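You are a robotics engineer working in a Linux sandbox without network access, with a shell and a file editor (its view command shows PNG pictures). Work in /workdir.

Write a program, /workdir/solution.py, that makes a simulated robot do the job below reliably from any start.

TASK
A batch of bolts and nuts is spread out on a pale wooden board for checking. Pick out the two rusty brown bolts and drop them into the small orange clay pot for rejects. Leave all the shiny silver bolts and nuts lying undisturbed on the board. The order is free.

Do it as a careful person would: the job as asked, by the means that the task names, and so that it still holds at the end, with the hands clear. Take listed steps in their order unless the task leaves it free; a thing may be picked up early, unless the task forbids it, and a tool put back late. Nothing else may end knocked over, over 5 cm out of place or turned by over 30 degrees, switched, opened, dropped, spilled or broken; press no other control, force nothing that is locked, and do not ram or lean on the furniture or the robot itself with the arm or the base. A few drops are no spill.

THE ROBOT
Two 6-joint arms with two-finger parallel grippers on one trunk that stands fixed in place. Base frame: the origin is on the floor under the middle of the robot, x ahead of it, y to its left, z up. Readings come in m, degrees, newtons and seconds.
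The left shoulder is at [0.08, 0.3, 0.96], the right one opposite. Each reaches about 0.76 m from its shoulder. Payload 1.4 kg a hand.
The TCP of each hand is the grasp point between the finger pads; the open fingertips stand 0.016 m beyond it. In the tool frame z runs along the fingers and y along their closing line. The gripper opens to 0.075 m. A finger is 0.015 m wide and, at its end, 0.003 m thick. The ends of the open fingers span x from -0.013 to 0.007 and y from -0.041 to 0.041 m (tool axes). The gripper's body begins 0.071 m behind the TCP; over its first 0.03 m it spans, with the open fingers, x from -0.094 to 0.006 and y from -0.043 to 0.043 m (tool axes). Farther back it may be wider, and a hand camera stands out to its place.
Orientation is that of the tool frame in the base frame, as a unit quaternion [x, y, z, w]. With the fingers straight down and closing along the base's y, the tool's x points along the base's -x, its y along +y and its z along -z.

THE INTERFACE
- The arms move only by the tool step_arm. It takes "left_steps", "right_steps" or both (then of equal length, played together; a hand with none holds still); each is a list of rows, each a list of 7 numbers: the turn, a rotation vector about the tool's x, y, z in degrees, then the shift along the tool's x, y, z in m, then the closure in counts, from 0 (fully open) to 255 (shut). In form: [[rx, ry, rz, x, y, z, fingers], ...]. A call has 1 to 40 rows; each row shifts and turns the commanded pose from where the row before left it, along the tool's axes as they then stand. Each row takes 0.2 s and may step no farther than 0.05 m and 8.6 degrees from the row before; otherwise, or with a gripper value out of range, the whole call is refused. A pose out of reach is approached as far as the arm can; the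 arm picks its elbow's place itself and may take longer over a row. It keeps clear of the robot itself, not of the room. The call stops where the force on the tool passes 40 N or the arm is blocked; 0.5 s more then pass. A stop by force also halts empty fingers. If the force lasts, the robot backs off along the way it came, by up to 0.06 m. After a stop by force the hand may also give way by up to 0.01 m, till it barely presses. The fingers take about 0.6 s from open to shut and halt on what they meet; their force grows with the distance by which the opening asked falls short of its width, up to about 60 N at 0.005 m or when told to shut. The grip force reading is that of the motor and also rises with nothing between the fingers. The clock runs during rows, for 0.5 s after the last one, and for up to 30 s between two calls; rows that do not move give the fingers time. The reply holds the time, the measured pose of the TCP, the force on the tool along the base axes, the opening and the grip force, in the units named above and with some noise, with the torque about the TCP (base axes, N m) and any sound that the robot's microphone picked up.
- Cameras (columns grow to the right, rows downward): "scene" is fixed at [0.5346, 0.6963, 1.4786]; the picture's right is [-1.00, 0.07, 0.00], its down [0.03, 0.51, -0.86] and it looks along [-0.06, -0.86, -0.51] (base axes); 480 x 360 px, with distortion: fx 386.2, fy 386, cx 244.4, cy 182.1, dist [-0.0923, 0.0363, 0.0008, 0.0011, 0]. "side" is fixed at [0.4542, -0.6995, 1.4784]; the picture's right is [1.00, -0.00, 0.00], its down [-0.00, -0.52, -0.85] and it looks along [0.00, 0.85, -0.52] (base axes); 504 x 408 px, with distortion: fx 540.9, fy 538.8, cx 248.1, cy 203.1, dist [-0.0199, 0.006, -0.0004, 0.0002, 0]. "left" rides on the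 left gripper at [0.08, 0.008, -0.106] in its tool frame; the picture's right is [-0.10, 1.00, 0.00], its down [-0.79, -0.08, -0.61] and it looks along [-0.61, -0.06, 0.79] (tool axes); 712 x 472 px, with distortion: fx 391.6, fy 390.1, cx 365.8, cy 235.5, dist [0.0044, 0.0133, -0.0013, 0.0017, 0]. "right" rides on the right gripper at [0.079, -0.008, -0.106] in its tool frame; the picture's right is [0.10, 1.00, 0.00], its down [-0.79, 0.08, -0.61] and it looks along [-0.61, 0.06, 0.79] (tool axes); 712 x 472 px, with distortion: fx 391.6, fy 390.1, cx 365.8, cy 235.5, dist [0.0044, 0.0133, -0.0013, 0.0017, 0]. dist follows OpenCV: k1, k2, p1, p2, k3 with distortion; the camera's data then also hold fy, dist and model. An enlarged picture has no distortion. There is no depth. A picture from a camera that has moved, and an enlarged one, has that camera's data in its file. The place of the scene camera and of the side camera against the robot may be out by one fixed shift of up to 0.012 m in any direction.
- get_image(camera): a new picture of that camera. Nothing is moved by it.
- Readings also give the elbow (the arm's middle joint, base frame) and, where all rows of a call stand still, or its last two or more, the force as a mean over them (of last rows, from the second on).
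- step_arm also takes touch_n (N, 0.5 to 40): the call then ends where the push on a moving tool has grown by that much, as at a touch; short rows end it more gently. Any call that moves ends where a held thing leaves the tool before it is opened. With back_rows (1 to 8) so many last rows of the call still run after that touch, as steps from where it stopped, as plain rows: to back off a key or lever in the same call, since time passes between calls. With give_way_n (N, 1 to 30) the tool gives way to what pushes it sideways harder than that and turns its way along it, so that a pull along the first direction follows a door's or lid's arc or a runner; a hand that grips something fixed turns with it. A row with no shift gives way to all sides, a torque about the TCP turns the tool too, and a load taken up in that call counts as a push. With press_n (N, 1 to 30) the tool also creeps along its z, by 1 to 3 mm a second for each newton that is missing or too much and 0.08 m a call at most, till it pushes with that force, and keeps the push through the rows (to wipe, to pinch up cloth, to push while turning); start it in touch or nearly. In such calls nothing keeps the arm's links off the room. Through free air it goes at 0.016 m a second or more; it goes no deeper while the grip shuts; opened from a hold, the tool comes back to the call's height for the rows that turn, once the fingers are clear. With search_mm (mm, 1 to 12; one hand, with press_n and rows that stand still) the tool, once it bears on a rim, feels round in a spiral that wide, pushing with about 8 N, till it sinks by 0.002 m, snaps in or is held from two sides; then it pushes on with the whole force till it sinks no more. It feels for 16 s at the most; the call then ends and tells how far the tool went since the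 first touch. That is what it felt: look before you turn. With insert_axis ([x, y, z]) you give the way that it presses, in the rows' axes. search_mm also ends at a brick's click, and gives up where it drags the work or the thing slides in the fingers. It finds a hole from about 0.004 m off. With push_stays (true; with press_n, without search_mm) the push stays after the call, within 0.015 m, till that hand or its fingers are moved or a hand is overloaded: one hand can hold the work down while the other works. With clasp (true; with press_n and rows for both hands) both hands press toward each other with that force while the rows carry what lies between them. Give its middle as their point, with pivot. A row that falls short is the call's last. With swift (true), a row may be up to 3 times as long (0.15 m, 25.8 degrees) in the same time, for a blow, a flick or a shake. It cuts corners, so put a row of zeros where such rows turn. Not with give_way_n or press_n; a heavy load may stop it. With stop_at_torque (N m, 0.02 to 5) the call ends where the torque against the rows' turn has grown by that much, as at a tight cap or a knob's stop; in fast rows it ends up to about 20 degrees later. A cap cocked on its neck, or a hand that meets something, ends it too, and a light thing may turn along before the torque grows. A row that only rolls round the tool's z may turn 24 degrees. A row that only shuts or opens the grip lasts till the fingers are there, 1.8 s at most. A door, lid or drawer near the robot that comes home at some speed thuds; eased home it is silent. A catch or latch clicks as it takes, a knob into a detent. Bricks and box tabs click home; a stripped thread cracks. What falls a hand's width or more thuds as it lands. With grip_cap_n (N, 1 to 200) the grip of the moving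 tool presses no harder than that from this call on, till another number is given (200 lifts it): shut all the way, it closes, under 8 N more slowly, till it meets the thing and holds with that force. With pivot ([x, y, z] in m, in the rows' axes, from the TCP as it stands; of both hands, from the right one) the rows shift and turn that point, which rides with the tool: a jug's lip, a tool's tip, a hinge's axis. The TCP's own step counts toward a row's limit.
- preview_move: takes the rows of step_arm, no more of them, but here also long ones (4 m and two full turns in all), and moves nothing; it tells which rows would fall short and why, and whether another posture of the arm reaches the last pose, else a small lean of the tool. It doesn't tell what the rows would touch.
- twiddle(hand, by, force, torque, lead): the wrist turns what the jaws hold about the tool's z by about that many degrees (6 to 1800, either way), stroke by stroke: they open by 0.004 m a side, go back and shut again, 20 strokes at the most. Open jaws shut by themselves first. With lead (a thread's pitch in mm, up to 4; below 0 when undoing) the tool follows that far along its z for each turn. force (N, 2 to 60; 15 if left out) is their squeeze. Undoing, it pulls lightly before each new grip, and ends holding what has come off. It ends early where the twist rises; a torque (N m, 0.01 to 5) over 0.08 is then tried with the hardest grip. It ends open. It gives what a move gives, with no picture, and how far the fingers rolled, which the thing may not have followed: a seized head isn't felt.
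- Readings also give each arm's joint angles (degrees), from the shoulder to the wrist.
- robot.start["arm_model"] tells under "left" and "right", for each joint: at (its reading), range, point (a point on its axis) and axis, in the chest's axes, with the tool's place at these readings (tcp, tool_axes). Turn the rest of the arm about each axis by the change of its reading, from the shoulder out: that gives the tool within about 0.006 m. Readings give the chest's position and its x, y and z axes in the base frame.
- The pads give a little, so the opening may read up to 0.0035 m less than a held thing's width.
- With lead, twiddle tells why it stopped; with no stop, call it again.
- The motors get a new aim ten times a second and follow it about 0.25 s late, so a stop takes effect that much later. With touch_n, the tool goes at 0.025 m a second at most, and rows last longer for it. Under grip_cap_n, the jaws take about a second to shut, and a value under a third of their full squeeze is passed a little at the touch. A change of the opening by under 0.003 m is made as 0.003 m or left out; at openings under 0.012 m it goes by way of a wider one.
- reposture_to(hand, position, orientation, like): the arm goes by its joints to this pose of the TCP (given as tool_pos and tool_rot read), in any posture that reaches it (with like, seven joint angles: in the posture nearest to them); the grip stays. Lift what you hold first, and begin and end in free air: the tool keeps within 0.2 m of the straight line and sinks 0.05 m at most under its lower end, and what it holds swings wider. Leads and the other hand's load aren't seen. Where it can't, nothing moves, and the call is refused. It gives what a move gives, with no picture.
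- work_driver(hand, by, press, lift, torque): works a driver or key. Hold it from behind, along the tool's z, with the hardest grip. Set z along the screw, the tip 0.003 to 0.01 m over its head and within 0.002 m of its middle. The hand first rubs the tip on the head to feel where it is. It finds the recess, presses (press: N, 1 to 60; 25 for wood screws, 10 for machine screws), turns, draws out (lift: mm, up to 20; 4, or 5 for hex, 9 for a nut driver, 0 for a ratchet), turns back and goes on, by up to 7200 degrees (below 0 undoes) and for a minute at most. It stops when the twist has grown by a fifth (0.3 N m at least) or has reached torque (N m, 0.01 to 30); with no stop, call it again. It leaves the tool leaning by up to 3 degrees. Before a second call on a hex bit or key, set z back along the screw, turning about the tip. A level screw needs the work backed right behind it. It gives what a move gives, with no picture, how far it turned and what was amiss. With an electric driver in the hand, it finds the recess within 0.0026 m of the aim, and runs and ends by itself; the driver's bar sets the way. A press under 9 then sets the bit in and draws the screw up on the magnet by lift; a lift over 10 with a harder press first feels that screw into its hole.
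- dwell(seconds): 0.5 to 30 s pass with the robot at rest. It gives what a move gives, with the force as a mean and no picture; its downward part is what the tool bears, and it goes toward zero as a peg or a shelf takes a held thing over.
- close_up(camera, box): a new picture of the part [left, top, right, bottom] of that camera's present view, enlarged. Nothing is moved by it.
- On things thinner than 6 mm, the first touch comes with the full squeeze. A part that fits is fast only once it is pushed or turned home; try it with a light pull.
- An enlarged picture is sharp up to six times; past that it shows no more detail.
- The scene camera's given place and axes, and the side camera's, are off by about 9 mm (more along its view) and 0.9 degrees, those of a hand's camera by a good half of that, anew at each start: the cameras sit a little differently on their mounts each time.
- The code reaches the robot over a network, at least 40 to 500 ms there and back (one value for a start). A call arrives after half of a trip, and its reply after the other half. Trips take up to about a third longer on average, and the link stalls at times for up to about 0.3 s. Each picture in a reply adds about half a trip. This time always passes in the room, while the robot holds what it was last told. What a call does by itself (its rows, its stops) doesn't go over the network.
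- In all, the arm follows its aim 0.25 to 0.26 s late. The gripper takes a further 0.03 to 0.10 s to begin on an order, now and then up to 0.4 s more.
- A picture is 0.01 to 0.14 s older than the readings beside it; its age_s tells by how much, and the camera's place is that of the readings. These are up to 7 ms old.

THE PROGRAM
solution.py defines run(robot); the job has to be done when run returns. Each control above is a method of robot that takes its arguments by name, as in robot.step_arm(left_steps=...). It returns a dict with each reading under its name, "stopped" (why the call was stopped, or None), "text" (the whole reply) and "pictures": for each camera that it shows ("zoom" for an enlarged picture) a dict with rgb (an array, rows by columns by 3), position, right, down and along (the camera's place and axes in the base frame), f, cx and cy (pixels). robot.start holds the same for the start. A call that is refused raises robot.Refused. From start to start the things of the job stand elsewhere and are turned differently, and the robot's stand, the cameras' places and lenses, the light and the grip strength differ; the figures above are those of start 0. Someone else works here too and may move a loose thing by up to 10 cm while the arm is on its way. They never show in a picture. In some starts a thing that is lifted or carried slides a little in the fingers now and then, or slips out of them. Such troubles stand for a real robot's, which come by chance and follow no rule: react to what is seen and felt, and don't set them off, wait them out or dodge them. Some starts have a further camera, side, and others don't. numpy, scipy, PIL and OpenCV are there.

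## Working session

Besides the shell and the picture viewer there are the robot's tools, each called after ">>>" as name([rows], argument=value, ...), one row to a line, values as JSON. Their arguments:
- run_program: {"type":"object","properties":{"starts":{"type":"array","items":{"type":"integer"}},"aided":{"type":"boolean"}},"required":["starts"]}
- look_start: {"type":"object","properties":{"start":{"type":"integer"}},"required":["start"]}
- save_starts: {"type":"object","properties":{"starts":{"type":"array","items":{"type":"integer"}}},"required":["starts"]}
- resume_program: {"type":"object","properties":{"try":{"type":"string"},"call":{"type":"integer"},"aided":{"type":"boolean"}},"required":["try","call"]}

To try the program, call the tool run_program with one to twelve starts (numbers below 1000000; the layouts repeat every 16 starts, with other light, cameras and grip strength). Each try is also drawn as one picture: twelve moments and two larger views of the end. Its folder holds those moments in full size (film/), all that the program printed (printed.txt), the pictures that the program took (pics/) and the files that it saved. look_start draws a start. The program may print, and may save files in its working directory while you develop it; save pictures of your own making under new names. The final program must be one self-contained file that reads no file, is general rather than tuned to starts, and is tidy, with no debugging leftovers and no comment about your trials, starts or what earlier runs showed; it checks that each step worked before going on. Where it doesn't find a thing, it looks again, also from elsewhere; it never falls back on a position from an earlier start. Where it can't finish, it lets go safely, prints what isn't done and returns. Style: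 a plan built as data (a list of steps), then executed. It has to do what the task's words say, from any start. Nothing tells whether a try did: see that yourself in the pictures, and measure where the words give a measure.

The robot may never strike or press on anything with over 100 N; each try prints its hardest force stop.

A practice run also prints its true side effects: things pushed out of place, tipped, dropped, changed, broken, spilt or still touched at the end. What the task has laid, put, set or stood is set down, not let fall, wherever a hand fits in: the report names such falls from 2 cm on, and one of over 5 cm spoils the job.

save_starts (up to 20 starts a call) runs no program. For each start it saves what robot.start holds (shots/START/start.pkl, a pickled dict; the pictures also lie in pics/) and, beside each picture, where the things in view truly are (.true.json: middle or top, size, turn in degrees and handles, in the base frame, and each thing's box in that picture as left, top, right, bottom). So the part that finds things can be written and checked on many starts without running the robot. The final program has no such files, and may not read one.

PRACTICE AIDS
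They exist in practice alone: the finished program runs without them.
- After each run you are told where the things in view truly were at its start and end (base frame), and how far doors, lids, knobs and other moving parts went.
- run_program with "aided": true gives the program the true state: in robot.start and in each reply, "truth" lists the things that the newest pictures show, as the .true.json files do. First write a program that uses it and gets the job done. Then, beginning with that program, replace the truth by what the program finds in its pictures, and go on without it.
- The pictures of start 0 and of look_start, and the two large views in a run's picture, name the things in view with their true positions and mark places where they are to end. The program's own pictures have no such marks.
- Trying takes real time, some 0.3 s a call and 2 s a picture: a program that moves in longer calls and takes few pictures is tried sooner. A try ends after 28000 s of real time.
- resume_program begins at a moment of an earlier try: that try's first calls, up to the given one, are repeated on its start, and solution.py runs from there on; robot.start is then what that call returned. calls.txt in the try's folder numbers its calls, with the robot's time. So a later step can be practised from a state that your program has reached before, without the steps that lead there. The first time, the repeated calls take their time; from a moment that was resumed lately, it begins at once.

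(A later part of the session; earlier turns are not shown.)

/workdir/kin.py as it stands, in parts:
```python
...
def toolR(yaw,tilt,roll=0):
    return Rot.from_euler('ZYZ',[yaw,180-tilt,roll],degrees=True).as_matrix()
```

>>> run_program(starts=[0,1,2,3,5,9,11,13], aided=true)

```text
start 0: the program ran to its end; ended at 66 s after 46 calls; force stops 0; side effects: none; picture: runs/003_start0/film.png
truly, at the start (base frame, m): scrap bolt middle [0.6, 0.155, 0.906], turned 0.0 degrees; clay pot middle [0.574, -0.202, 0.921], turned 37.0 degrees; scrap bolt middle [0.63, 0.075, 0.906], turned 0.0 degrees; hex bolt middle [0.594, 0.115, 0.905], turned 0.0 degrees; hex bolt middle [0.583, 0.195, 0.904], turned 0.0 degrees; hex bolt middle [0.627, 0.045, 0.905], turned -1.0 degrees; hex bolt middle [0.635, 0.132, 0.903], turned 0.0 degrees; hex bolt middle [0.636, 0.204, 0.903], turned 0.0 degrees; hex bolt middle [0.58, 0.034, 0.904], turned -3.0 degrees; hex nut middle [0.64, 0.155, 0.904], turned 0.0 degrees; hex nut middle [0.547, 0.075, 0.905], turned 0.0 degrees; sign board middle [0.59, 0.115, 0.889], turned 90.0 degrees; wood block middle [0.775, 0.2, 0.925], turned -85.0 degrees; yellow sponge middle [0.8, 0.425, 0.9]; battery pack middle [0.83, -0.35, 0.911], turned 8.0 degrees
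truly, at the end (base frame, m): scrap bolt middle [0.6, 0.155, 0.906], turned 0.0 degrees; clay pot middle [0.574, -0.202, 0.921], turned 37.0 degrees; scrap bolt middle [0.63, 0.075, 0.906], turned 0.0 degrees; hex bolt middle [0.594, 0.115, 0.905], turned 0.0 degrees; hex bolt middle [0.583, 0.195, 0.904], turned 0.0 degrees; hex bolt middle [0.627, 0.045, 0.905], turned -1.0 degrees; hex bolt middle [0.635, 0.132, 0.903], turned 0.0 degrees; hex bolt middle [0.636, 0.204, 0.903], turned 0.0 degrees; hex bolt middle [0.58, 0.034, 0.904], turned -3.0 degrees; hex nut middle [0.64, 0.155, 0.904], turned 0.0 degrees; hex nut middle [0.547, 0.075, 0.905], turned 0.0 degrees; sign board middle [0.59, 0.115, 0.889], turned 90.0 degrees; deck screw middle [0.6, -0.67, 0.981], slid to 0.0 (shut 0.0, open 0.027); cordless drill chuck middle [0.768, -0.146, 1.107], turned to 0.0 degrees (shut 0.0, open 360.0); wood block middle [0.775, 0.2, 0.925], turned -85.0 degrees; yellow sponge middle [0.8, 0.425, 0.9]
truly, parts that move: cordless drill chuck turns from 0 (shut) to 360 (open) degrees: 0 at the start, 0 to 0 on the way, 0 at the end; cordless drill trigger slides from 0 (shut) to 8 (open) mm: -0 at the start, -0 to -0 on the way, -0 at the end; deck screw slides from 0 (shut) to 27 (open) mm: 0 at the start, 0 to 0 on the way, 0 at the end

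right [ 0.443 -0.25   1.065] err [-1.2  1.2  3. ] [ 0.1 -0.4  0. ] None []
right [ 0.413 -0.33   1.065] err [ 1.8 -0.2 -4. ] [-0.3  0.8 -0.5] None []
left [0.498 0.155 1.029] err [-3.1 -2.7  4. ] [-0.9 -0.9 -0.6] None []
left [0.498 0.155 1.029] err [-0.  -0.9  0.4] [ 0.   0.  -0.2] None []
left [0.557 0.155 0.988] err [-0.3 -0.8  1. ] [0.1 0.2 0.3] None []
left [0.557 0.155 0.988] err [ 0.9  0.2 -5.5] [0.2 0.5 0.2] None []
left [0.587 0.155 0.958] err [1.1 2.2 7. ] [ 0.1 -0.7  0.3] None []
left [0.587 0.155 0.958] err [ -2.    2.5 -16. ] [0.7 1.7 0.1] None []
left [0.498 0.155 1.029] err [ 3.  -1.   4.1] [-0.5 -1.  -0.5] None []
left [0.413 0.33  1.065] err [-0.7  2.4  3.7] [ 0.4 -0.4  0.3] None []
left [0.522 0.075 1.028] err [-9.2  8.5 -0. ] [-0.5  0.9 -0.4] None ['row 10 (row 10: joint 4 at its end (1 is at the shoulder); short by 0.01 m and 0.0 degrees)']
left [0.522 0.075 1.028] err [-7.8  9.2  0.3] [-0.4  0.5  0. ] None ["row 1 (row 1: the arm can't take that pose from this posture; short by 0.012 m and 1.0 degrees)"]
left [0.58  0.075 0.986] err [-1.8 -4.2 -5.8] [ 0.   1.  -0.5] None []
left [0.58  0.075 0.986] err [-0.2  0.5 -2.7] [ 0.3  0.  -0.1] None []
left [0.61  0.075 0.956] err [ 1.5  1.8 15.9] [-0.4 -1.8  0.8] None []
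left [0.61  0.075 0.956] err [0.9 0.5 1.7] [-0.2 -0.5 -0.2] None []
left [0.522 0.075 1.028] err [ 28.8   4.7 -31.9] [ 0.5 -3.1 -0.2] None ["row 3 (row 3: the arm can't take that pose from this posture; short by 0.009 m and 1.0 degrees)"]
left [0.413 0.33  1.065] err [ 1.3 -2.7 -2.1] [-0.2 -0.2  0.4] None []
left [ 0.459 -0.09   1.072] err [-6.1 24.8  6.5] [-0.4  0.4  2.3] None ["row 14 (row 14: the arm can't take that pose from this posture; short by 0.023 m and 3.0 degrees)"]
left [ 0.459 -0.09   1.072] err [-7.1 23.7  5.9] [-0.4  0.4  2.2] None ["row 1 (row 1: the arm can't take that pose from this posture; short by 0.024 m and 2.0 degrees)"]
left [ 0.494 -0.124  1.05 ] err [  0.1  -2.1 -10.6] [ 0.9  1.  -0.1] None []
left [ 0.494 -0.124  1.05 ] err [-0.1 -1.5 -7.2] [ 0.5  0.2 -0.1] None []
left [0.413 0.33  1.065] err [0.1 0.8 4.9] [-0.5 -1.6 -0.2] None []
right [ 0.42  -0.231  1.075] err [-1.8  0.4  3.7] [ 0.4 -0.9  0.6] None []
right [ 0.42  -0.231  1.075] err [-0.2 -0.1  0.9] [0.1 0.1 0.4] None []
right [ 0.469 -0.222  1.054] err [-1.8 -1.9 -0.4] [-0.3  0.8 -0.2] None []
right [ 0.469 -0.222  1.054] err [ 1.3 -0.2  0.5] [-0.1 -0.1 -0.2] None []
right [ 0.413 -0.33   1.065] err [ 4.1 -0.2 -4.1] [-0.1 -0.2 -0.4] None []

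start 1: the program ran to its end; ended at 62 s after 46 calls; force stops 0; side effects: none; picture: runs/003_start1/film.png
truly, at the start (base frame, m): scrap bolt middle [0.6, 0.0, 0.906], turned 0.0 degrees; clay pot middle [0.56, -0.275, 0.921], turned 94.0 degrees; scrap bolt middle [0.63, -0.08, 0.906], turned 0.0 degrees; hex bolt middle [0.594, -0.04, 0.905], turned 0.0 degrees; hex bolt middle [0.583, 0.04, 0.904], turned 0.0 degrees; hex bolt middle [0.627, -0.11, 0.905], turned -1.0 degrees; hex bolt middle [0.635, -0.023, 0.903], turned 0.0 degrees; hex bolt middle [0.636, 0.049, 0.903], turned 0.0 degrees; hex bolt middle [0.58, -0.121, 0.904], turned -3.0 degrees; hex nut middle [0.64, 0.0, 0.904], turned 0.0 degrees; hex nut middle [0.547, -0.08, 0.905], turned 0.0 degrees; sign board middle [0.59, -0.04, 0.889], turned 90.0 degrees; wood block middle [0.775, 0.2, 0.925], turned -85.0 degrees; yellow sponge middle [0.8, 0.425, 0.9]; deck screw middle [0.6, -0.67, 0.981], slid to 0.0 (shut 0.0, open 0.027); battery pack middle [0.83, -0.35, 0.911], turned 8.0 degrees
truly, at the end (base frame, m): scrap bolt middle [0.6, 0.0, 0.906], turned 0.0 degrees; clay pot middle [0.56, -0.275, 0.921], turned 94.0 degrees; scrap bolt middle [0.63, -0.08, 0.906], turned 0.0 degrees; hex bolt middle [0.594, -0.04, 0.905], turned 0.0 degrees; hex bolt middle [0.583, 0.04, 0.904], turned 0.0 degrees; hex bolt middle [0.627, -0.11, 0.905], turned -1.0 degrees; hex bolt middle [0.635, -0.023, 0.903], turned 0.0 degrees; hex bolt middle [0.636, 0.049, 0.903], turned 0.0 degrees; hex bolt middle [0.58, -0.121, 0.904], turned -3.0 degrees; hex nut middle [0.64, 0.0, 0.904], turned 0.0 degrees; hex nut middle [0.547, -0.08, 0.905], turned 0.0 degrees; sign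 board middle [0.59, -0.04, 0.889], turned 90.0 degrees; deck screw middle [0.6, -0.67, 0.981], slid to 0.0 (shut 0.0, open 0.027); cordless drill chuck middle [0.768, -0.146, 1.107], turned to 0.0 degrees (shut 0.0, open 360.0); wood block middle [0.775, 0.2, 0.925], turned -85.0 degrees; yellow sponge middle [0.8, 0.425, 0.9]
truly, parts that move: deck screw slides from 0 (shut) to 27 (open) mm: 0 at the start, 0 to 0 on the way, 0 at the end; cordless drill chuck turns from 0 (shut) to 360 (open) degrees: 0 at the start, 0 to 0 on the way, 0 at the end; cordless drill trigger slides from 0 (shut) to 8 (open) mm: -0 at the start, -0 to -0 on the way, -0 at the end
   1.028] err [-8.1 14.4  8.1] [-1.1 -0.4 -0.4] None ["row 1 (row 1: the arm can't take that pose from this posture; short by 0.018 m and 1.0 degrees)"]
left [0.554 0.    0.986] err [ 0.3 -3.2  7.8] [-0.3 -0.6  0.2] None []
left [0.554 0.    0.986] err [ -1.8   2.  -13.2] [1.2 1.3 0.4] None []
left [0.584 0.    0.956] err [ 0.8 -0.8  7. ] [-0.2 -0.5 -0.4] None []
left [0.584 0.    0.956] err [ 1.5 -1.2  0.1] [-0.2 -0.4 -0.2] None []
left [0.497 0.    1.028] err [ 28.7   3.3 -32.4] [ 0.5 -3.9  0.3] None ["row 3 (row 3: the arm can't take that pose from this posture; short by 0.009 m and 1.0 degrees)"]
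left [0.413 0.33  1.065] err [ 2.4 -2.9 -7.2] [-0.1  1.1  0.1] None []
right [ 0.523 -0.08   1.028] err [ -4.7 -17.2   7.4] [ 1.4 -1.7  0.6] None ['row 10 (row 10: joint 4 at its end (1 is at the shoulder); short by 0.021 m and 0.0 degrees)']
right [ 0.523 -0.08   1.028] err [ -3.8 -15.2   9.7] [ 1.6 -2.2  0.5] None ['row 1 (row 1: joint 4 at its end (1 is at the shoulder); short by 0.018 m and 2.0 degrees)']
right [ 0.58  -0.08   0.987] err [ -9.9  -2.2 -12.2] [-1.1  2.5 -0.6] None []
right [ 0.58  -0.08   0.987] err [-0.7 -0.7  1.3] [-0.3 -0.4  0. ] None []
right [ 0.61  -0.08   0.957] err [-1.3  1.1  2.7] [-0.  -0.3 -0.3] None []
right [ 0.61  -0.08   0.957] err [1.7 1.2 3.4] [ 0.2 -0.6  0.2] None []
right [ 0.523 -0.08   1.028] err [ 51.8  -6.5 -56. ] [-0.9 -5.9  0.3] None ["row 2 (row 2: the arm can't take that pose from this posture; short by 0.009 m and 1.0 degrees)"]
right [ 0.413 -0.33   1.065] err [ 1.8 -1.9  5.9] [ 0.9 -0.9 -0.2] None []
left [ 0.454 -0.153  1.071] err [-4.4 27.2 11.4] [-0.1  0.3  2.7] None ["row 17 (row 17: the arm can't take that pose from this posture; short by 0.025 m and 3.0 degrees)"]
left [ 0.454 -0.153  1.071] err [-4.6 25.3  7.3] [0.1 0.4 2.2] None ["row 1 (row 1: the arm can't take that pose from this posture; short by 0.027 m and 2.0 degrees)"]
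left [ 0.485 -0.189  1.048] err [-2.3  4.7  0.6] [-0.1  0.1  0.3] None []
left [ 0.485 -0.189  1.048] err [ 2.3 -2.6  0.8] [-0.6 -0.4 -0. ] None []
left [0.413 0.33  1.065] err [ 3.4 -4.5  4.6] [ 1.1  0.3 -0.3] None []
right [ 0.403 -0.283  1.075] err [-3.2  2.2 -3.3] [0.2 0.5 0.2] None []
right [ 0.403 -0.283  1.075] err [-1.6  0.2 -0. ] [-0.2 -0.1  0. ] None []
right [ 0.453 -0.28   1.054] err [-1.6  0.9  1.8] [-0.1 -0.   0.2] None []
right [ 0.453 -0.28   1.054] err [0.4 0.5 1.2] [-0.1 -0.1  0.1] None []
right [ 0.413 -0.33   1.065] err [ 6.8 -0.4 -2.7] [-0.3 -0.3 -0.7] None []

start 2: the program ran to its end; ended at 49 s after 39 calls; force stops 0; side effects: none; picture: runs/003_start2/film.png
truly, at the start (base frame, m): scrap bolt middle [0.6, -0.048, 0.906], turned 0.0 degrees; clay pot middle [0.583, -0.429, 0.921], turned 60.0 degrees; scrap bolt middle [0.63, -0.128, 0.906], turned 0.0 degrees; hex bolt middle [0.594, -0.088, 0.905], turned 0.0 degrees; hex bolt middle [0.583, -0.008, 0.904], turned 0.0 degrees; hex bolt middle [0.627, -0.158, 0.905], turned -1.0 degrees; hex bolt middle [0.635, -0.071, 0.903], turned 0.0 degrees; hex bolt middle [0.636, 0.001, 0.903], turned 0.0 degrees; hex bolt middle [0.58, -0.169, 0.904], turned -3.0 degrees; hex nut middle [0.64, -0.048, 0.904], turned 0.0 degrees; hex nut middle [0.547, -0.128, 0.905], turned 0.0 degrees; sign board middle [0.59, -0.088, 0.889], turned 90.0 degrees; wood block middle [0.775, 0.25, 0.925], turned -85.0 degrees; deck screw middle [0.6, -0.62, 0.981], slid to 0.0 (shut 0.0, open 0.027); battery pack middle [0.83, -0.3, 0.911], turned 8.0 degrees; yellow sponge middle [0.8, 0.475, 0.9]
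truly, at the end (base frame, m): scrap bolt middle [0.6, -0.048, 0.906], turned 0.0 degrees; clay pot middle [0.583, -0.429, 0.921], turned 60.0 degrees; scrap bolt middle [0.63, -0.128, 0.906], turned 0.0 degrees; hex bolt middle [0.594, -0.088, 0.905], turned 0.0 degrees; hex bolt middle [0.583, -0.008, 0.904], turned 0.0 degrees; hex bolt middle [0.627, -0.158, 0.905], turned -1.0 degrees; hex bolt middle [0.635, -0.071, 0.903], turned 0.0 degrees; hex bolt middle [0.636, 0.001, 0.903], turned 0.0 degrees; hex bolt middle [0.58, -0.169, 0.904], turned -3.0 degrees; hex nut middle [0.64, -0.048, 0.904], turned 0.0 degrees; hex nut middle [0.547, -0.128, 0.905], turned 0.0 degrees; sign board middle [0.59, -0.088, 0.889], turned 90.0 degrees; deck screw middle [0.6, -0.62, 0.981], slid to 0.0 (shut 0.0, open 0.027); wood block middle [0.775, 0.25, 0.925], turned -85.0 degrees; deck screw middle [0.6, -0.7, 0.981], slid to 0.0 (shut 0.0, open 0.027); cordless drill chuck middle [0.768, -0.096, 1.107], turned to 0.0 degrees (shut 0.0, open 360.0)
truly, parts that move: deck screw slides from 0 (shut) to 27 (open) mm: 0 at the start, 0 to 0 on the way, 0 at the end; cordless drill chuck turns from 0 (shut) to 360 (open) degrees: 0 at the start, 0 to 0 on the way, 0 at the end; cordless drill trigger slides from 0 (shut) to 8 (open) mm: -0 at the start, -0 to -0 on the way, -0 at the end
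left [0.397 0.3   0.976] err [-0.7  1.9 -4.9] [ 0.2  0.9 -0.1] None []
left [0.443 0.25  1.065] err [-1.2 -0.8  7.6] [-0.6 -1.2 -0.1] None []
left [0.443 0.25  1.065] err [0.9 0.1 2. ] [ 0.1 -0.4  0.1] None []
left [0.413 0.33  1.065] err [-0.2 -1.  -5.1] [0.3 1.1 0.4] None []
right [ 0.397 -0.3    0.976] err [-0.  -1.7 -6. ] [-0.3  1.1 -0.1] None []
right [ 0.443 -0.25   1.065] err [-1.2  1.4  5.5] [ 0.5 -0.8  0.2] None []
right [ 0.443 -0.25   1.065] err [-0.8 -0.7  5.2] [-0.2 -0.8 -0.2] None []
right [ 0.413 -0.33   1.065] err [ 2.   0.2 -4.8] [-0.2  1.  -0. ] None []
right [ 0.498 -0.048  1.028] err [ -5.9 -12.2   7.2] [ 0.8 -0.9  0.4] None ['row 10 (row 10: joint 4 at its end (1 is at the shoulder); short by 0.014 m and 0.0 degrees)']
right [ 0.498 -0.048  1.028] err [ -6.1 -11.2   5.6] [ 0.8 -0.8  0.4] None ['row 1 (row 1: joint 4 at its end (1 is at the shoulder); short by 0.012 m and 1.0 degrees)']
right [ 0.555 -0.048  0.987] err [ -1.6   2.8 -13.2] [-0.6  1.5 -0.2] None []
right [ 0.555 -0.048  0.987] err [ 0.1 -0.7 -0.8] [-0.4  0.1  0.1] None []
right [ 0.585 -0.048  0.957] err [-0.3 -2.3 13.2] [ 0.2 -1.4 -0.3] None []
right [ 0.585 -0.048  0.957] err [2.2 0.7 1.5] [ 0.  -0.6 -0.1] None []
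right [ 0.498 -0.048  1.028] err [ 38.6  -2.7 -30.7] [ 0.3 -5.1  0.1] None ["row 3 (row 3: the arm can't take that pose from this posture; short by 0.019 m and 2.0 degrees)"]
right [ 0.413 -0.33   1.065] err [ 2.2  1.8 -3.3] [-0.5  0.4  0. ] None []
right [ 0.523 -0.128  1.029] err [-2.7  0.5  5.2] [ 0.8 -0.3  0.3] None []
right [ 0.523 -0.128  1.029] err [-1.7 -0.8 -0.8] [ 0.   0.  -0.1] None []
right [ 0.581 -0.128  0.987] err [-0.2  2.2 -6.9] [-0.3  1.   0.2] None []
right [ 0.581 -0.128  0.987] err [ 0.6  1.  -3.1] [-0.3  0.4 -0.1] None []
right [ 0.611 -0.128  0.957] err [ 0.8 -1.   9.8] [-0.1 -1.3 -0.4] None []
right [ 0.611 -0.128  0.957] err [ 0.1 -0.4  3.3] [ 0.1 -0.4  0. ] None []
right [ 0.523 -0.128  1.029] err [ 1.7 -4.7 -1.6] [-0.2  0.  -0. ] None []
right [ 0.413 -0.33   1.065] err [ 3.8  1.7 -4. ] [-0.2  0.6 -0.2] None []
right [ 0.431 -0.391  1.075] err [-3.5  2.   1.5] [ 0.5 -0.4  0.9] None []
right [ 0.431 -0.391  1.075] err [ 0.2 -0.2  0.4] [0.2 0.3 0. ] None []
right [ 0.479 -0.403  1.054] err [-3.3 -0.1  0.3] [ 0.   0.2 -0. ] None []
right [ 0.479 -0.403  1.054] err [ 1.2 -0.9  0.5] [ 0.  -0.1 -0.2] None []
right [ 0.413 -0.33   1.065] err [ 4.  -0.6 -3.6] [-0.2  0.3 -0.7] None []

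start 3: the program ran to its end; ended at 65 s after 46 calls; force stops 0; side effects: none; picture: runs/003_start3/film.png
truly, at the start (base frame, m): scrap bolt middle [0.65, 0.152, 0.906], turned 0.0 degrees; clay pot middle [0.69, -0.092, 0.921], turned -25.0 degrees; scrap bolt middle [0.68, 0.072, 0.906], turned 0.0 degrees; hex bolt middle [0.644, 0.112, 0.905], turned 0.0 degrees; hex bolt middle [0.633, 0.192, 0.904], turned 0.0 degrees; hex bolt middle [0.677, 0.042, 0.905], turned -1.0 degrees; hex bolt middle [0.685, 0.129, 0.903], turned 0.0 degrees; hex bolt middle [0.686, 0.201, 0.903], turned 0.0 degrees; hex bolt middle [0.63, 0.031, 0.904], turned -3.0 degrees; hex nut middle [0.69, 0.152, 0.904], turned 0.0 degrees; hex nut middle [0.597, 0.072, 0.905], turned 0.0 degrees; sign board middle [0.64, 0.112, 0.889], turned 90.0 degrees; wood block middle [0.825, 0.25, 0.925], turned -85.0 degrees
truly, at the end (base frame, m): scrap bolt middle [0.65, 0.152, 0.906], turned 0.0 degrees; clay pot middle [0.69, -0.092, 0.921], turned -25.0 degrees; scrap bolt middle [0.68, 0.072, 0.906], turned 0.0 degrees; hex bolt middle [0.644, 0.112, 0.905], turned 0.0 degrees; hex bolt middle [0.633, 0.192, 0.904], turned 0.0 degrees; hex bolt middle [0.677, 0.042, 0.905], turned -1.0 degrees; hex bolt middle [0.685, 0.129, 0.903], turned 0.0 degrees; hex bolt middle [0.686, 0.201, 0.903], turned 0.0 degrees; hex bolt middle [0.63, 0.031, 0.904], turned -3.0 degrees; hex nut middle [0.69, 0.152, 0.904], turned 0.0 degrees; hex nut middle [0.597, 0.072, 0.905], turned 0.0 degrees; cordless drill chuck middle [0.818, -0.096, 1.107], turned to 0.0 degrees (shut 0.0, open 360.0); sign board middle [0.64, 0.112, 0.889], turned 90.0 degrees; cordless drill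 trigger middle [0.893, -0.124, 1.056], slid to -0.0 (shut 0.0, open 0.008); paper towel roll middle [0.86, 0.015, 1.015], turned 0.0 degrees; cordless drill middle [0.908, -0.129, 1.04], turned -110.0 degrees
truly, parts that move: cordless drill chuck turns from 0 (shut) to 360 (open) degrees: 0 at the start, 0 to 0 on the way, 0 at the end; cordless drill trigger slides from 0 (shut) to 8 (open) mm: -0 at the start, -0 to -0 on the way, -0 at the end; deck screw slides from 0 (shut) to 27 (open) mm: 0 at the start, 0 to 0 on the way, 0 at the end
.605 0.152 0.987] err [-0.8  0.6 -2.6] [0.1 0.4 0.7] None []
left [0.605 0.152 0.987] err [ 0.6  0.5 -3.8] [0.3 0.3 0.1] None []
left [0.635 0.152 0.957] err [-1.4 -2.4  6.2] [-0.1 -0.6 -0.3] None []
left [0.635 0.152 0.957] err [0.2 0.9 0.6] [ 0.  -0.  -0.1] None []
left [0.548 0.152 1.028] err [ 20.9   4.6 -24.2] [ 0.5 -2.8 -0.2] None ["row 4 (row 4: the arm can't take that pose from this posture; short by 0.028 m and 3.0 degrees)"]
left [0.413 0.33  1.065] err [ 2.8 -3.4 -2.2] [-0.1  0.2  0.3] None []
left [0.57  0.072 1.027] err [-4.3  2.3  9.2] [-1.1 -1.  -0.4] None []
left [0.57  0.072 1.027] err [-4.3  2.3  9.1] [-1.  -1.  -0.5] None ["row 1 (row 1: the arm can't take that pose from this posture; short by 0.01 m and 2.0 degrees)"]
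left [0.628 0.072 0.984] err [-2.5 -1.5  1.2] [-0.   0.5  0.1] None []
left [0.628 0.072 0.984] err [-0.2 -0.4 -6.9] [ 0.3  0.3 -0. ] None []
left [0.658 0.072 0.954] err [1.2 0.3 4.8] [ 0.2 -0.2  0.5] None []
left [0.658 0.072 0.954] err [  0.1   0.5 -13.7] [ 0.5  0.9 -0.2] None []
left [0.57  0.072 1.027] err [ 9.7  3.4 -2.9] [-0.  -2.3  0.1] None ["row 5 (row 5: the arm can't take that pose from this posture; short by 0.013 m and 1.0 degrees)"]
left [0.413 0.33  1.065] err [ 1.9  0.  -2.4] [ 0.   0.3 -0.2] None []
left [ 0.553 -0.007  1.072] err [-14.3  26.    9.5] [-0.5  0.5  2.8] None ["row 13 (row 13: the arm can't take that pose from this posture; short by 0.028 m and 3.0 degrees)"]
left [ 0.553 -0.007  1.072] err [-13.5  23.5   2.4] [-0.1  1.   2.2] None ["row 1 (row 1: the arm can't take that pose from this posture; short by 0.012 m and 1.0 degrees)"]
left [ 0.594 -0.032  1.049] err [-0.5 -0.1 -3.6] [0.2 0.6 0.1] None []
left [ 0.594 -0.032  1.049] err [ 0.4 -0.1 -0.6] [ 0.   0.1 -0. ] None []
left [0.413 0.33  1.065] err [ 2.9 -1.7 -3.6] [ 0.1  0.  -0.1] None []
right [ 0.54  -0.142  1.074] err [-14.4 -19.3   5.6] [ 0.4 -0.8 -1.6] None ['row 8 (row 8: joint 4 at its end (1 is at the shoulder); short by 0.024 m and 2.0 degrees)']
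right [ 0.54  -0.142  1.074] err [-12.3 -17.8   2.8] [ 0.4 -0.8 -1.6] None ['row 1 (row 1: joint 4 at its end (1 is at the shoulder); short by 0.022 m and 2.0 degrees)']
right [ 0.585 -0.127  1.052] err [-1.4 -0.4 -1.7] [-0.3  0.8 -0.1] None []
right [ 0.585 -0.127  1.052] err [ 1.8  0.7 -3.3] [-0.1  0.3 -0. ] None []
right [ 0.413 -0.33   1.065] err [172.2 202.9 -10.3] [  2.4 -14.9  18. ] None ['row 1 (row 1: joint 3 at its end (1 is at the shoulder); short by 0.028 m and 2.0 degrees)']

start 5: the program ran to its end; ended at 65 s after 46 calls; force stops 0; side effects: none; picture: runs/003_start5/film.png
truly, at the start (base frame, m): scrap bolt middle [0.65, 0.117, 0.906], turned 0.0 degrees; clay pot middle [0.608, -0.235, 0.921], turned 147.0 degrees; scrap bolt middle [0.68, 0.037, 0.906], turned 0.0 degrees; hex bolt middle [0.644, 0.077, 0.905], turned 0.0 degrees; hex bolt middle [0.633, 0.157, 0.904], turned 0.0 degrees; hex bolt middle [0.677, 0.007, 0.905], turned -1.0 degrees; hex bolt middle [0.685, 0.094, 0.903], turned 0.0 degrees; hex bolt middle [0.686, 0.166, 0.903], turned 0.0 degrees; hex bolt middle [0.63, -0.004, 0.904], turned -3.0 degrees; hex nut middle [0.69, 0.117, 0.904], turned 0.0 degrees; hex nut middle [0.597, 0.037, 0.905], turned 0.0 degrees; sign board middle [0.64, 0.077, 0.889], turned 90.0 degrees; wood block middle [0.825, 0.2, 0.925], turned -85.0 degrees
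truly, at the end (base frame, m): scrap bolt middle [0.65, 0.117, 0.906], turned 0.0 degrees; clay pot middle [0.608, -0.235, 0.921], turned 147.0 degrees; scrap bolt middle [0.68, 0.037, 0.906], turned 0.0 degrees; hex bolt middle [0.644, 0.077, 0.905], turned 0.0 degrees; hex bolt middle [0.633, 0.157, 0.904], turned 0.0 degrees; hex bolt middle [0.677, 0.007, 0.905], turned -1.0 degrees; hex bolt middle [0.685, 0.094, 0.903], turned 0.0 degrees; hex bolt middle [0.686, 0.166, 0.903], turned 0.0 degrees; hex bolt middle [0.63, -0.004, 0.904], turned -3.0 degrees; hex nut middle [0.69, 0.117, 0.904], turned 0.0 degrees; hex nut middle [0.597, 0.037, 0.905], turned 0.0 degrees; sign board middle [0.64, 0.077, 0.889], turned 90.0 degrees; deck screw middle [0.65, -0.67, 0.981], slid to 0.0 (shut 0.0, open 0.027); cordless drill chuck middle [0.818, -0.146, 1.107], turned to 0.0 degrees (shut 0.0, open 360.0)
truly, parts that move: cordless drill chuck turns from 0 (shut) to 360 (open) degrees: 0 at the start, 0 to 0 on the way, 0 at the end; deck screw slides from 0 (shut) to 27 (open) mm: 0 at the start, 0 to 0 on the way, 0 at the end; cordless drill trigger slides from 0 (shut) to 8 (open) mm: -0 at the start, -0 to -0 on the way, -0 at the end
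[-13.8  14.7   4. ] [-0.3  0.7 -0.2] None ['row 9 (row 9: joint 4 at its end (1 is at the shoulder); short by 0.015 m and 0.0 degrees)']
left [0.547 0.117 1.028] err [-10.4  12.7  -0.8] [-0.1  0.5 -0.1] None ['row 1 (row 1: joint 4 at its end (1 is at the shoulder); short by 0.019 m and 1.0 degrees)']
left [0.605 0.117 0.986] err [-1.2 -1.2  2.3] [-0.4 -0.1  0.2] None []
left [0.605 0.117 0.986] err [ 0.4 -1.   5.3] [-0.  -0.6 -0.3] None []
left [0.635 0.117 0.956] err [ -1.   -2.  -11.7] [0.7 1.2 0.1] None []
left [0.635 0.117 0.956] err [-1.5  0.7 -5.3] [0.1 0.6 0. ] None []
left [0.547 0.117 1.028] err [ 23.3   4.4 -11.2] [-0.4 -5.2  0.1] None ["row 4 (row 4: the arm can't take that pose from this posture; short by 0.029 m and 3.0 degrees)"]
left [0.413 0.33  1.065] err [-4.3 -0.1 -6.6] [ 0.   2.4 -0.1] None []
left [0.569 0.037 1.026] err [-5.  11.7  3.1] [ 0.8  0.7 -0.4] None ["row 12 (row 12: the arm can't take that pose from this posture; short by 0.011 m and 0.0 degrees)"]
left [0.569 0.037 1.026] err [-0.6  4.8 23.1] [-1.5 -2.9 -0.2] None ["row 1 (row 1: the arm can't take that pose from this posture; short by 0.007 m and 0.0 degrees)"]
left [0.627 0.037 0.983] err [-6.5 -1.7 -7.6] [0.6 1.2 0.1] None []
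left [0.627 0.037 0.983] err [ 1.5  1.2 -1.2] [0.2 0.1 0.1] None []
left [0.657 0.037 0.953] err [ 1.4 -0.2  3.2] [ 0.1 -0.3  0.3] None []
left [0.657 0.037 0.953] err [ 1.2 -0.2 -5.2] [ 0.2  0.3 -0.1] None []
left [0.569 0.037 1.026] err [2.3 4.6 5.9] [-0.6 -1.4  0. ] None []
left [0.413 0.33  1.065] err [ 3.3 -3.4 -3.4] [0.7 2.  0.1] None []
left [ 0.492 -0.122  1.07 ] err [-4.9  9.3 -3.2] [0.7 0.6 0.7] None ["row 16 (row 16: the arm can't take that pose from this posture; short by 0.007 m and 1.0 degrees)"]
left [ 0.492 -0.122  1.07 ] err [-4.5  6.9  3.6] [-0.2 -0.2  0.6] None ["row 1 (row 1: the arm can't take that pose from this posture; short by 0.01 m and 1.0 degrees)"]
left [ 0.527 -0.155  1.048] err [-1.4 -0.3  2.2] [-0.3 -0.3 -0. ] None []
left [ 0.527 -0.155  1.048] err [-0.5 -0.9  3.7] [-0.4 -0.  -0.2] None []
left [0.413 0.33  1.065] err [ 1.  -1.9  3. ] [ 0.5 -0.1 -0.1] None []
right [ 0.452 -0.253  1.075] err [-1.5 -1.1  4.7] [ 0.5 -1.1  0.4] None []
right [ 0.452 -0.253  1.075] err [-1.5  0.9  0.8] [-0.  -0.1  0.2] None []
right [ 0.502 -0.248  1.054] err [0.7 0.9 0.4] [-0. -0.  0.] None []
right [ 0.502 -0.248  1.054] err [0.8 0.6 0.6] [-0. -0.  0.] None []
right [ 0.413 -0.33   1.065] err [-1.   1.7 -6.4] [-0.4  1.7 -0.2] None []

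start 9: the program ran to its end; ended at 69 s after 46 calls; force stops 0; side effects: none; picture: runs/003_start9/film.png
truly, at the start (base frame, m): scrap bolt middle [0.65, 0.333, 0.906], turned 0.0 degrees; clay pot middle [0.624, -0.01, 0.921], turned 36.0 degrees; scrap bolt middle [0.68, 0.253, 0.906], turned 0.0 degrees; hex bolt middle [0.644, 0.293, 0.905], turned 0.0 degrees; hex bolt middle [0.633, 0.373, 0.904], turned 0.0 degrees; hex bolt middle [0.677, 0.223, 0.905], turned -1.0 degrees; hex bolt middle [0.685, 0.31, 0.903], turned 0.0 degrees; hex bolt middle [0.686, 0.382, 0.903], turned 0.0 degrees; hex bolt middle [0.63, 0.212, 0.904], turned -3.0 degrees; hex nut middle [0.69, 0.333, 0.904], turned 0.0 degrees; hex nut middle [0.597, 0.253, 0.905], turned 0.0 degrees; sign board middle [0.64, 0.293, 0.889], turned 90.0 degrees; wood block middle [0.825, 0.3, 0.925], turned -85.0 degrees; screw board middle [0.65, -0.65, 0.918], turned -90.0 degrees
truly, at the end (base frame, m): scrap bolt middle [0.65, 0.333, 0.906], turned 0.0 degrees; clay pot middle [0.624, -0.01, 0.921], turned 36.0 degrees; scrap bolt middle [0.68, 0.253, 0.906], turned 0.0 degrees; hex bolt middle [0.644, 0.293, 0.905], turned 0.0 degrees; hex bolt middle [0.633, 0.373, 0.904], turned 0.0 degrees; hex bolt middle [0.677, 0.223, 0.905], turned -1.0 degrees; hex bolt middle [0.685, 0.31, 0.903], turned 0.0 degrees; hex bolt middle [0.686, 0.382, 0.903], turned 0.0 degrees; hex bolt middle [0.63, 0.212, 0.904], turned -3.0 degrees; hex nut middle [0.69, 0.333, 0.904], turned 0.0 degrees; hex nut middle [0.597, 0.253, 0.905], turned 0.0 degrees; sign board middle [0.64, 0.293, 0.889], turned 90.0 degrees; deck screw middle [0.65, -0.57, 0.981], slid to 0.0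 (shut 0.0, open 0.027); deck screw middle [0.65, -0.65, 0.981], slid to 0.0 (shut 0.0, open 0.027); screw board middle [0.65, -0.65, 0.918], turned -90.0 degrees; wood block middle [0.825, 0.3, 0.925], turned -85.0 degrees
truly, parts that move: cordless drill chuck turns from 0 (shut) to 360 (open) degrees: 0 at the start, 0 to 0 on the way, 0 at the end; deck screw slides from 0 (shut) to 27 (open) mm: 0 at the start, 0 to 0 on the way, 0 at the end; cordless drill trigger slides from 0 (shut) to 8 (open) mm: -0 at the start, -0 to -0 on the way, -0 at the end
6 -5.9] [-0.4  0.8  0.1] None []
right [ 0.443 -0.25   1.065] err [-0.5 -0.7  9.5] [ 0.7 -1.3  0.1] None []
right [ 0.443 -0.25   1.065] err [ 0.4 -0.3  0.1] [-0.2 -0.1 -0.2] None []
right [ 0.413 -0.33   1.065] err [ 0.9  0.2 -5.2] [-0.5  1.2 -0.5] None []
left [0.548 0.333 1.029] err [1.2 1.8 3.9] [ 0.  -1.  -0.2] None []
left [0.548 0.333 1.029] err [ 0.5 -0.4  3.6] [-0.2 -0.4 -0. ] None []
left [0.606 0.333 0.987] err [-1.   1.1 -0.1] [ 0.1  0.8 -0.1] None []
left [0.606 0.333 0.987] err [  1.4  -0.2 -10.4] [ 0.   0.9 -0.1] None []
left [0.636 0.333 0.957] err [ 0.1 -1.1  8.3] [-0.2 -1.2 -0.1] None []
left [0.636 0.333 0.957] err [-0.9 -1.5  0.4] [-0.2  0.1 -0.2] None []
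left [0.548 0.333 1.029] err [  2.4  -3.5 -11.4] [-0.3  1.   0.3] None []
left [0.413 0.33  1.065] err [2.1 2.8 6.7] [ 0.3 -0.4  0.1] None []
left [0.572 0.253 1.028] err [-4.9 -0.6  2.3] [-0.3 -0.4 -0.3] None []
left [0.572 0.253 1.028] err [-0.8  0.   0.2] [ 0.  -0.4  0. ] None []
left [0.63  0.253 0.986] err [ 2.1 -0.7 -4.3] [-0.   0.7  0.1] None []
left [0.63  0.253 0.986] err [-1.3 -0.3 -6.8] [0.2 1.  0.1] None []
left [0.66  0.253 0.956] err [ 1.5 -0.5 13.3] [-0.  -1.5  0.1] None []
left [0.66  0.253 0.956] err [ 0.2 -0.6  2.7] [ 0.2 -0.2  0.2] None []
left [0.572 0.253 1.028] err [-0.4  2.9 -2.8] [ 0.3  0.1 -0.3] None []
left [0.413 0.33  1.065] err [ 0.5 -1.8  4.2] [-0.   0.2  0.2] None []
left [0.486 0.066 1.074] err [10.2 12.5  1.5] [-2.7 -4.3  2.2] None ['row 10 (row 10: joint 4 at its end (1 is at the shoulder); short by 0.019 m and 2.0 degrees)']
left [0.486 0.066 1.074] err [ 5.5 13.6 -9.1] [-1.5 -2.2  2. ] None ['row 1 (row 1: joint 4 at its end (1 is at the shoulder); short by 0.014 m and 5.0 degrees)']
left [0.528 0.043 1.053] err [-15.5   7.9  -0.1] [ 1.2  2.7 -0. ] None []
left [0.528 0.043 1.053] err [ 1.  -0.8  1.8] [-0.3 -0.6 -0.2] None []
left [0.413 0.33  1.065] err [ 2.8 -2.4 -4.8] [ 0.9  0.5 -0.2] None []
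right [ 0.484 -0.082  1.074] err [ -7.5 -14.3   6.3] [ 0.7 -1.1 -1.4] None ['row 9 (row 9: joint 4 at its end (1 is at the shoulder); short by 0.016 m and 2.0 degrees)']
right [ 0.484 -0.082  1.074] err [ -6.7 -12.5   2.1] [ 0.5 -0.7 -1.3] None ['row 1 (row 1: joint 4 at its end (1 is at the shoulder); short by 0.013 m and 2.0 degrees)']
right [ 0.527 -0.06   1.053] err [-0.6  0.7  0.3] [-0.1  0.4  0. ] None []
right [ 0.527 -0.06   1.053] err [ 0.9  1.1 -6.3] [-0.4  0.6  0.1] None []
right [ 0.413 -0.33   1.065] err [ 3.4 -1.1 -0.5] [ 0.2 -0.5  0. ] None []

start 11: the program ran to its end; ended at 48 s after 39 calls; force stops 0; side effects: none; picture: runs/003_start11/film.png
truly, at the start (base frame, m): scrap bolt middle [0.6, -0.097, 0.906], turned 0.0 degrees; clay pot middle [0.575, -0.337, 0.921], turned 21.0 degrees; scrap bolt middle [0.63, -0.177, 0.906], turned 0.0 degrees; hex bolt middle [0.594, -0.137, 0.905], turned 0.0 degrees; hex bolt middle [0.583, -0.057, 0.904], turned 0.0 degrees; hex bolt middle [0.627, -0.207, 0.905], turned -1.0 degrees; hex bolt middle [0.635, -0.12, 0.903], turned 0.0 degrees; hex bolt middle [0.636, -0.048, 0.903], turned 0.0 degrees; hex bolt middle [0.58, -0.218, 0.904], turned -3.0 degrees; hex nut middle [0.64, -0.097, 0.904], turned 0.0 degrees; hex nut middle [0.547, -0.177, 0.905], turned 0.0 degrees; sign board middle [0.59, -0.137, 0.889], turned 90.0 degrees; wood block middle [0.775, 0.25, 0.925], turned -85.0 degrees; deck screw middle [0.6, -0.62, 0.981], slid to 0.0 (shut 0.0, open 0.027); battery pack middle [0.83, -0.3, 0.911], turned 8.0 degrees; yellow sponge middle [0.8, 0.475, 0.9]
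truly, at the end (base frame, m): scrap bolt middle [0.6, -0.097, 0.906], turned 0.0 degrees; clay pot middle [0.575, -0.337, 0.921], turned 21.0 degrees; scrap bolt middle [0.63, -0.177, 0.906], turned 0.0 degrees; hex bolt middle [0.594, -0.137, 0.905], turned 0.0 degrees; hex bolt middle [0.583, -0.057, 0.904], turned 0.0 degrees; hex bolt middle [0.627, -0.207, 0.905], turned -1.0 degrees; hex bolt middle [0.635, -0.12, 0.903], turned 0.0 degrees; hex bolt middle [0.636, -0.048, 0.903], turned 0.0 degrees; hex bolt middle [0.58, -0.218, 0.904], turned -3.0 degrees; hex nut middle [0.64, -0.097, 0.904], turned 0.0 degrees; hex nut middle [0.547, -0.177, 0.905], turned 0.0 degrees; sign board middle [0.59, -0.137, 0.889], turned 90.0 degrees; deck screw middle [0.6, -0.62, 0.981], slid to 0.0 (shut 0.0, open 0.027); wood block middle [0.775, 0.25, 0.925], turned -85.0 degrees; cordless drill chuck middle [0.768, -0.096, 1.107], turned to 0.0 degrees (shut 0.0, open 360.0); screw board middle [0.6, -0.7, 0.918], turned -90.0 degrees
truly, parts that move: deck screw slides from 0 (shut) to 27 (open) mm: 0 at the start, 0 to 0 on the way, 0 at the end; cordless drill chuck turns from 0 (shut) to 360 (open) degrees: 0 at the start, 0 to 0 on the way, 0 at the end; cordless drill trigger slides from 0 (shut) to 8 (open) mm: -0 at the start, -0 to -0 on the way, -0 at the end
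left [0.397 0.3   0.976] err [ 0.3  0.7 -4.8] [ 0.1  0.9 -0.1] None []
left [0.443 0.25  1.065] err [-2.1  0.6  3.1] [-0.4 -0.9 -0.3] None []
left [0.443 0.25  1.065] err [-0.9 -0.3  4.7] [-0.  -0.5  0.2] None []
left [0.413 0.33  1.065] err [ 2.3 -0.4 -2.1] [0.6 0.8 0.5] None []
right [ 0.397 -0.3    0.976] err [-0.1 -1.2 -4.9] [-0.2  1.2  0.2] None []
right [ 0.443 -0.25   1.065] err [-0.  -0.6  5.7] [ 0.4 -1.1 -0. ] None []
right [ 0.443 -0.25   1.065] err [-0.8  0.1  3.7] [ 0.3 -0.5  0.1] None []
right [ 0.413 -0.33   1.065] err [-2.4  0.5 -4. ] [-0.5  0.8 -0.8] None []
right [ 0.498 -0.097  1.029] err [-0.8  0.2  6. ] [ 0.4 -0.7  0.8] None []
right [ 0.498 -0.097  1.029] err [-0.8 -0.1 -0.1] [-0.   0.2  0.2] None []
right [ 0.557 -0.097  0.988] err [-1.   2.   1.9] [ 0.4  0.2 -0.5] None []
right [ 0.557 -0.097  0.988] err [ 0.8  1.6 -0.7] [ 0. -0.  0.] None []
right [ 0.587 -0.097  0.958] err [ 1.4 -1.1  0.9] [-0.4 -0.6 -0.3] None []
right [ 0.587 -0.097  0.958] err [-1.  -0.1 -1.3] [0.1 0.3 0.1] None []
right [ 0.498 -0.097  1.029] err [  2.2  -4.1 -13.4] [-1.   1.3  0.4] None []
right [ 0.413 -0.33   1.065] err [0.1 1.1 4. ] [ 0.6 -1.2 -0.5] None []
right [ 0.523 -0.177  1.029] err [-4.3  0.6  3.4] [0.6 0.  0.8] None []
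right [ 0.523 -0.177  1.029] err [-0.2 -0.6 -0.5] [-0.2  0.  -0. ] None []
right [ 0.582 -0.177  0.988] err [-0.9  3.5  4.9] [ 0.2 -0.3 -0.3] None []
right [ 0.582 -0.177  0.988] err [-0.7 -0.7 -4.1] [-0.   0.4 -0.3] None []
right [ 0.612 -0.177  0.958] err [ 4.1 -0.6  4.6] [-0.2 -0.7 -0.2] None []
right [ 0.612 -0.177  0.958] err [ -4.4  -1.6 -15.7] [-0.5  2.   0.1] None []
right [ 0.523 -0.177  1.029] err [ 4.3 -4.1 -1.3] [-0.2 -0.5  0.2] None []
right [ 0.413 -0.33   1.065] err [0.6 2.4 4.8] [ 0.3 -0.7 -0.4] None []
right [ 0.419 -0.326  1.075] err [-4.5 -0.7  1.4] [-0.  -0.4  0.5] None []
right [ 0.419 -0.326  1.075] err [ 0.4  0.1 -0.2] [0.2 0.3 0.3] None []
right [ 0.468 -0.329  1.054] err [-5.6  0.4 -1.4] [ 0.2  0.5 -0.2] None []
right [ 0.468 -0.329  1.054] err [ 3.1 -0.3  1.9] [-0.1 -0.4 -0.1] None []
right [ 0.413 -0.33   1.065] err [ 5.6  1.9 -2.4] [-0.4  0.2 -0.3] None []

start 13: the program ran to its end; ended at 48 s after 39 calls; force stops 0; side effects: none; picture: runs/003_start13/film.png
truly, at the start (base frame, m): scrap bolt middle [0.6, -0.039, 0.906], turned 0.0 degrees; clay pot middle [0.53, -0.421, 0.921], turned 175.0 degrees; scrap bolt middle [0.63, -0.119, 0.906], turned 0.0 degrees; hex bolt middle [0.594, -0.079, 0.905], turned 0.0 degrees; hex bolt middle [0.583, 0.001, 0.904], turned 0.0 degrees; hex bolt middle [0.627, -0.149, 0.905], turned -1.0 degrees; hex bolt middle [0.635, -0.062, 0.903], turned 0.0 degrees; hex bolt middle [0.636, 0.01, 0.903], turned 0.0 degrees; hex bolt middle [0.58, -0.16, 0.904], turned -3.0 degrees; hex nut middle [0.64, -0.039, 0.904], turned 0.0 degrees; hex nut middle [0.547, -0.119, 0.905], turned 0.0 degrees; sign board middle [0.59, -0.079, 0.889], turned 90.0 degrees; wood block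 middle [0.775, 0.3, 0.925], turned -85.0 degrees; screw board middle [0.6, -0.65, 0.918], turned -90.0 degrees; battery pack middle [0.83, -0.25, 0.911], turned 8.0 degrees
truly, at the end (base frame, m): scrap bolt middle [0.6, -0.039, 0.906], turned 0.0 degrees; clay pot middle [0.53, -0.421, 0.921], turned 175.0 degrees; scrap bolt middle [0.63, -0.119, 0.906], turned 0.0 degrees; hex bolt middle [0.594, -0.079, 0.905], turned 0.0 degrees; hex bolt middle [0.583, 0.001, 0.904], turned 0.0 degrees; hex bolt middle [0.627, -0.149, 0.905], turned -1.0 degrees; hex bolt middle [0.635, -0.062, 0.903], turned 0.0 degrees; hex bolt middle [0.636, 0.01, 0.903], turned 0.0 degrees; hex bolt middle [0.58, -0.16, 0.904], turned -3.0 degrees; hex nut middle [0.64, -0.039, 0.904], turned 0.0 degrees; hex nut middle [0.547, -0.119, 0.905], turned 0.0 degrees; deck screw middle [0.6, -0.57, 0.981], slid to 0.0 (shut 0.0, open 0.027); sign board middle [0.59, -0.079, 0.889], turned 90.0 degrees; wood block middle [0.775, 0.3, 0.925], turned -85.0 degrees; screw board middle [0.6, -0.65, 0.918], turned -90.0 degrees; wipes tub cap middle [0.83, 0.2, 1.103], turned -80.0 degrees
truly, parts that move: cordless drill chuck turns from 0 (shut) to 360 (open) degrees: 0 at the start, 0 to 0 on the way, 0 at the end; cordless drill trigger slides from 0 (shut) to 8 (open) mm: -0 at the start, -0 to -0 on the way, -0 at the end; deck screw slides from 0 (shut) to 27 (open) mm: 0 at the start, 0 to 0 on the way, 0 at the end
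2.8 -1.  -4.8] [-0.1  0.6 -0.4] None []
left [0.443 0.25  1.065] err [-4.   2.   5.5] [-0.  -0.8  0.1] None []
left [0.443 0.25  1.065] err [-0.3  1.6 -1.7] [0.1 0.3 0. ] None []
left [0.413 0.33  1.065] err [ 6.6 -0.5  0.7] [0.3 0.  0.4] None []
right [ 0.397 -0.3    0.976] err [ 2.7 -2.2 -6.2] [-0.4  0.9  0.1] None []
right [ 0.443 -0.25   1.065] err [-3.1 -0.4  9. ] [ 0.6 -0.9  0.4] None []
right [ 0.443 -0.25   1.065] err [-0.1  0.3 -0.3] [ 0.  -0.2 -0.2] None []
right [ 0.413 -0.33   1.065] err [2.4 0.6 0.1] [-0.4  0.5 -0.8] None []
right [ 0.498 -0.039  1.028] err [-11.  -12.3   7.1] [ 0.8 -1.   1.1] None ['row 11 (row 11: joint 4 at its end (1 is at the shoulder); short by 0.014 m and 0.0 degrees)']
right [ 0.498 -0.039  1.028] err [ -9.6 -10.8   2.8] [ 0.5 -0.8  0.8] None ['row 1 (row 1: joint 4 at its end (1 is at the shoulder); short by 0.016 m and 2.0 degrees)']
right [ 0.555 -0.039  0.987] err [-4.2  2.8  2.3] [ 0.2  0.1 -0.2] None []
right [ 0.555 -0.039  0.987] err [ 0.6 -0.6 -0.9] [ 0.  -0.2 -0.4] None []
right [ 0.585 -0.039  0.957] err [ 0.3 -1.2  1.3] [-0.3 -0.3 -0.1] None []
right [ 0.585 -0.039  0.957] err [ 0.7 -0.6 -2.8] [-0.   0.2  0.1] None []
right [ 0.498 -0.039  1.028] err [ 43.7  -4.3 -51.2] [-1.  -5.   0.1] None ["row 3 (row 3: the arm can't take that pose from this posture; short by 0.028 m and 3.0 degrees)"]
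right [ 0.413 -0.33   1.065] err [ 0.2 -0.2 -0.1] [ 0.6  0.4 -0.1] None []
right [ 0.523 -0.119  1.029] err [-4.6  0.4  9.9] [ 0.3 -1.3  0.7] None ['row 9 (row 9: joint 4 at its end (1 is at the shoulder); short by 0.003 m and 0.0 degrees)']
right [ 0.523 -0.119  1.029] err [-2.2  0.2 -1.3] [ 0.2 -0.3 -0.2] None []
right [ 0.581 -0.119  0.987] err [ 1.1  2.  -8.2] [ 0.2  0.8 -0.3] None []
right [ 0.581 -0.119  0.987] err [ 0.2 -0.5 -3.4] [-0.2  0.7 -0.1] None []
right [ 0.611 -0.119  0.957] err [ 1.9 -1.8 10.3] [-0.1 -1.2 -0.3] None []
right [ 0.611 -0.119  0.957] err [ 0.  -0.6  1.1] [-0.1 -0.3 -0. ] None []
right [ 0.523 -0.119  1.029] err [-0.6 -4.8  0.5] [-0.3 -0.5  0.4] None []
right [ 0.413 -0.33   1.065] err [ 6.5  2.  -1.1] [ 0.   0.9 -0.6] None []
right [ 0.378 -0.382  1.075] err [-2.2  1.1 -2.2] [0.3 0.1 1.4] None []
right [ 0.378 -0.382  1.075] err [-2.8 -0.3  1.1] [-0.  -0.  -0.4] None []
right [ 0.426 -0.394  1.054] err [-3.6  0.1 -0.2] [ 0.   0.5 -0.3] None []
right [ 0.426 -0.394  1.054] err [ 2.4 -1.4  2.2] [-0.1 -0.4 -0.3] None []
right [ 0.413 -0.33   1.065] err [ 6.3 -1.5 -2.2] [ 0.1  0.  -0.4] None []
```

```bash
cd /workdir; cp solution.py collect1.py; cat > solution.py <<'E'
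import numpy as np, pickle, os, sys
sys.path.insert(0,'/workdir')
from kin import *
def run(robot):
    st=robot.start; h='left'; f=open('log.txt','w')
    cmd=[np.array(st[h+'_tool_pos']),Rot.from_quat(st[h+'_tool_rot']).as_matrix()]
    def go(p=None,R=None,d=None,hold=0,n=None,g=150,tag='',**kw):
        p=np.array(cmd[0]+np.array(d)/1000 if p is None else p,float); R=cmd[1] if R is None else R
        rv=Rot.from_matrix(cmd[1].T@R).as_rotvec()
        n=n or int(max(1,np.ceil(np.linalg.norm(p-cmd[0])/0.03),np.ceil(np.degrees(np.linalg.norm(rv))/6)))
        rows=[];Rc=cmd[1]
        for i in range(n):
            rows.append([*np.degrees(rv/n),*(Rc.T@(p-cmd[0])/n),g]); Rc=Rc@Rot.from_rotvec(rv/n).as_matrix()
        rows+=[[0]*6+[g]]*hold
        r=robot.step_arm(**{h+'_steps':[[float(v) for v in row] for row in rows]},**kw)
        cmd[:]=[p,R]; show(r,f'{tag}{d} n{n} h{hold}')
    def show(r,tag):
        Rm=Rot.from_quat(r[h+'_tool_rot']).as_matrix()
        print(f'{tag:22s}',r['t'],'z%.1f'%(r[h+'_tool_pos'][2]*1000),np.round((np.array(r[h+'_tool_pos'])-cmd[0])*1000,1),np.round(np.degrees(Rot.from_matrix(Rm@cmd[1].T).as_rotvec()),1)[1],r[h+'_joint angles'][1],r[h+'_joint angles'][3:5],r[h+'_contact_force'][2],r['stopped'] or '',[v for k,v in r.items() if 'reach' in k] or '',file=f)
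    go([0.42,0.3,1.0],toolR(0,20)); go([0.58,0.15,1.03],toolR(0,48))
    for i in range(2): show(robot.dwell(seconds=1),'dwell')
    go(d=[0,0,-30])
    for i in range(2): show(robot.dwell(seconds=1),'dwell')
    go(d=[0,0,0]); go(d=[0,0,0],hold=2)
    for i in range(3): go(d=[0,0,-7],hold=2)
    for i in range(5): go(d=[0,0,-2])
    for i in range(6): go(d=[0,0,3])
    go(d=[0,0,40]); go(d=[0,0,-30],hold=2); go(d=[0,0,-7],hold=2);go(d=[0,0,0],hold=2)
    go(d=[0,0,40]); go(d=[0,0,-30],n=10); go(d=[0,0,-7],n=4);go(d=[0,0,-3],n=4);go(d=[0,0,0],hold=2)
    go(d=[0,0,40]); go(d=[0,0,-30],n=3,touch_n=15,tag='T'); go(d=[0,0,-7],touch_n=15,tag='T');go(d=[0,0,-3],touch_n=15,tag='T');go(d=[0,0,0],hold=2)
    for i in range(4): go(d=[0,2,0])
    for i in range(4): go(d=[0,-2,0])
    f.close()
E
```

```text
(no output)
```

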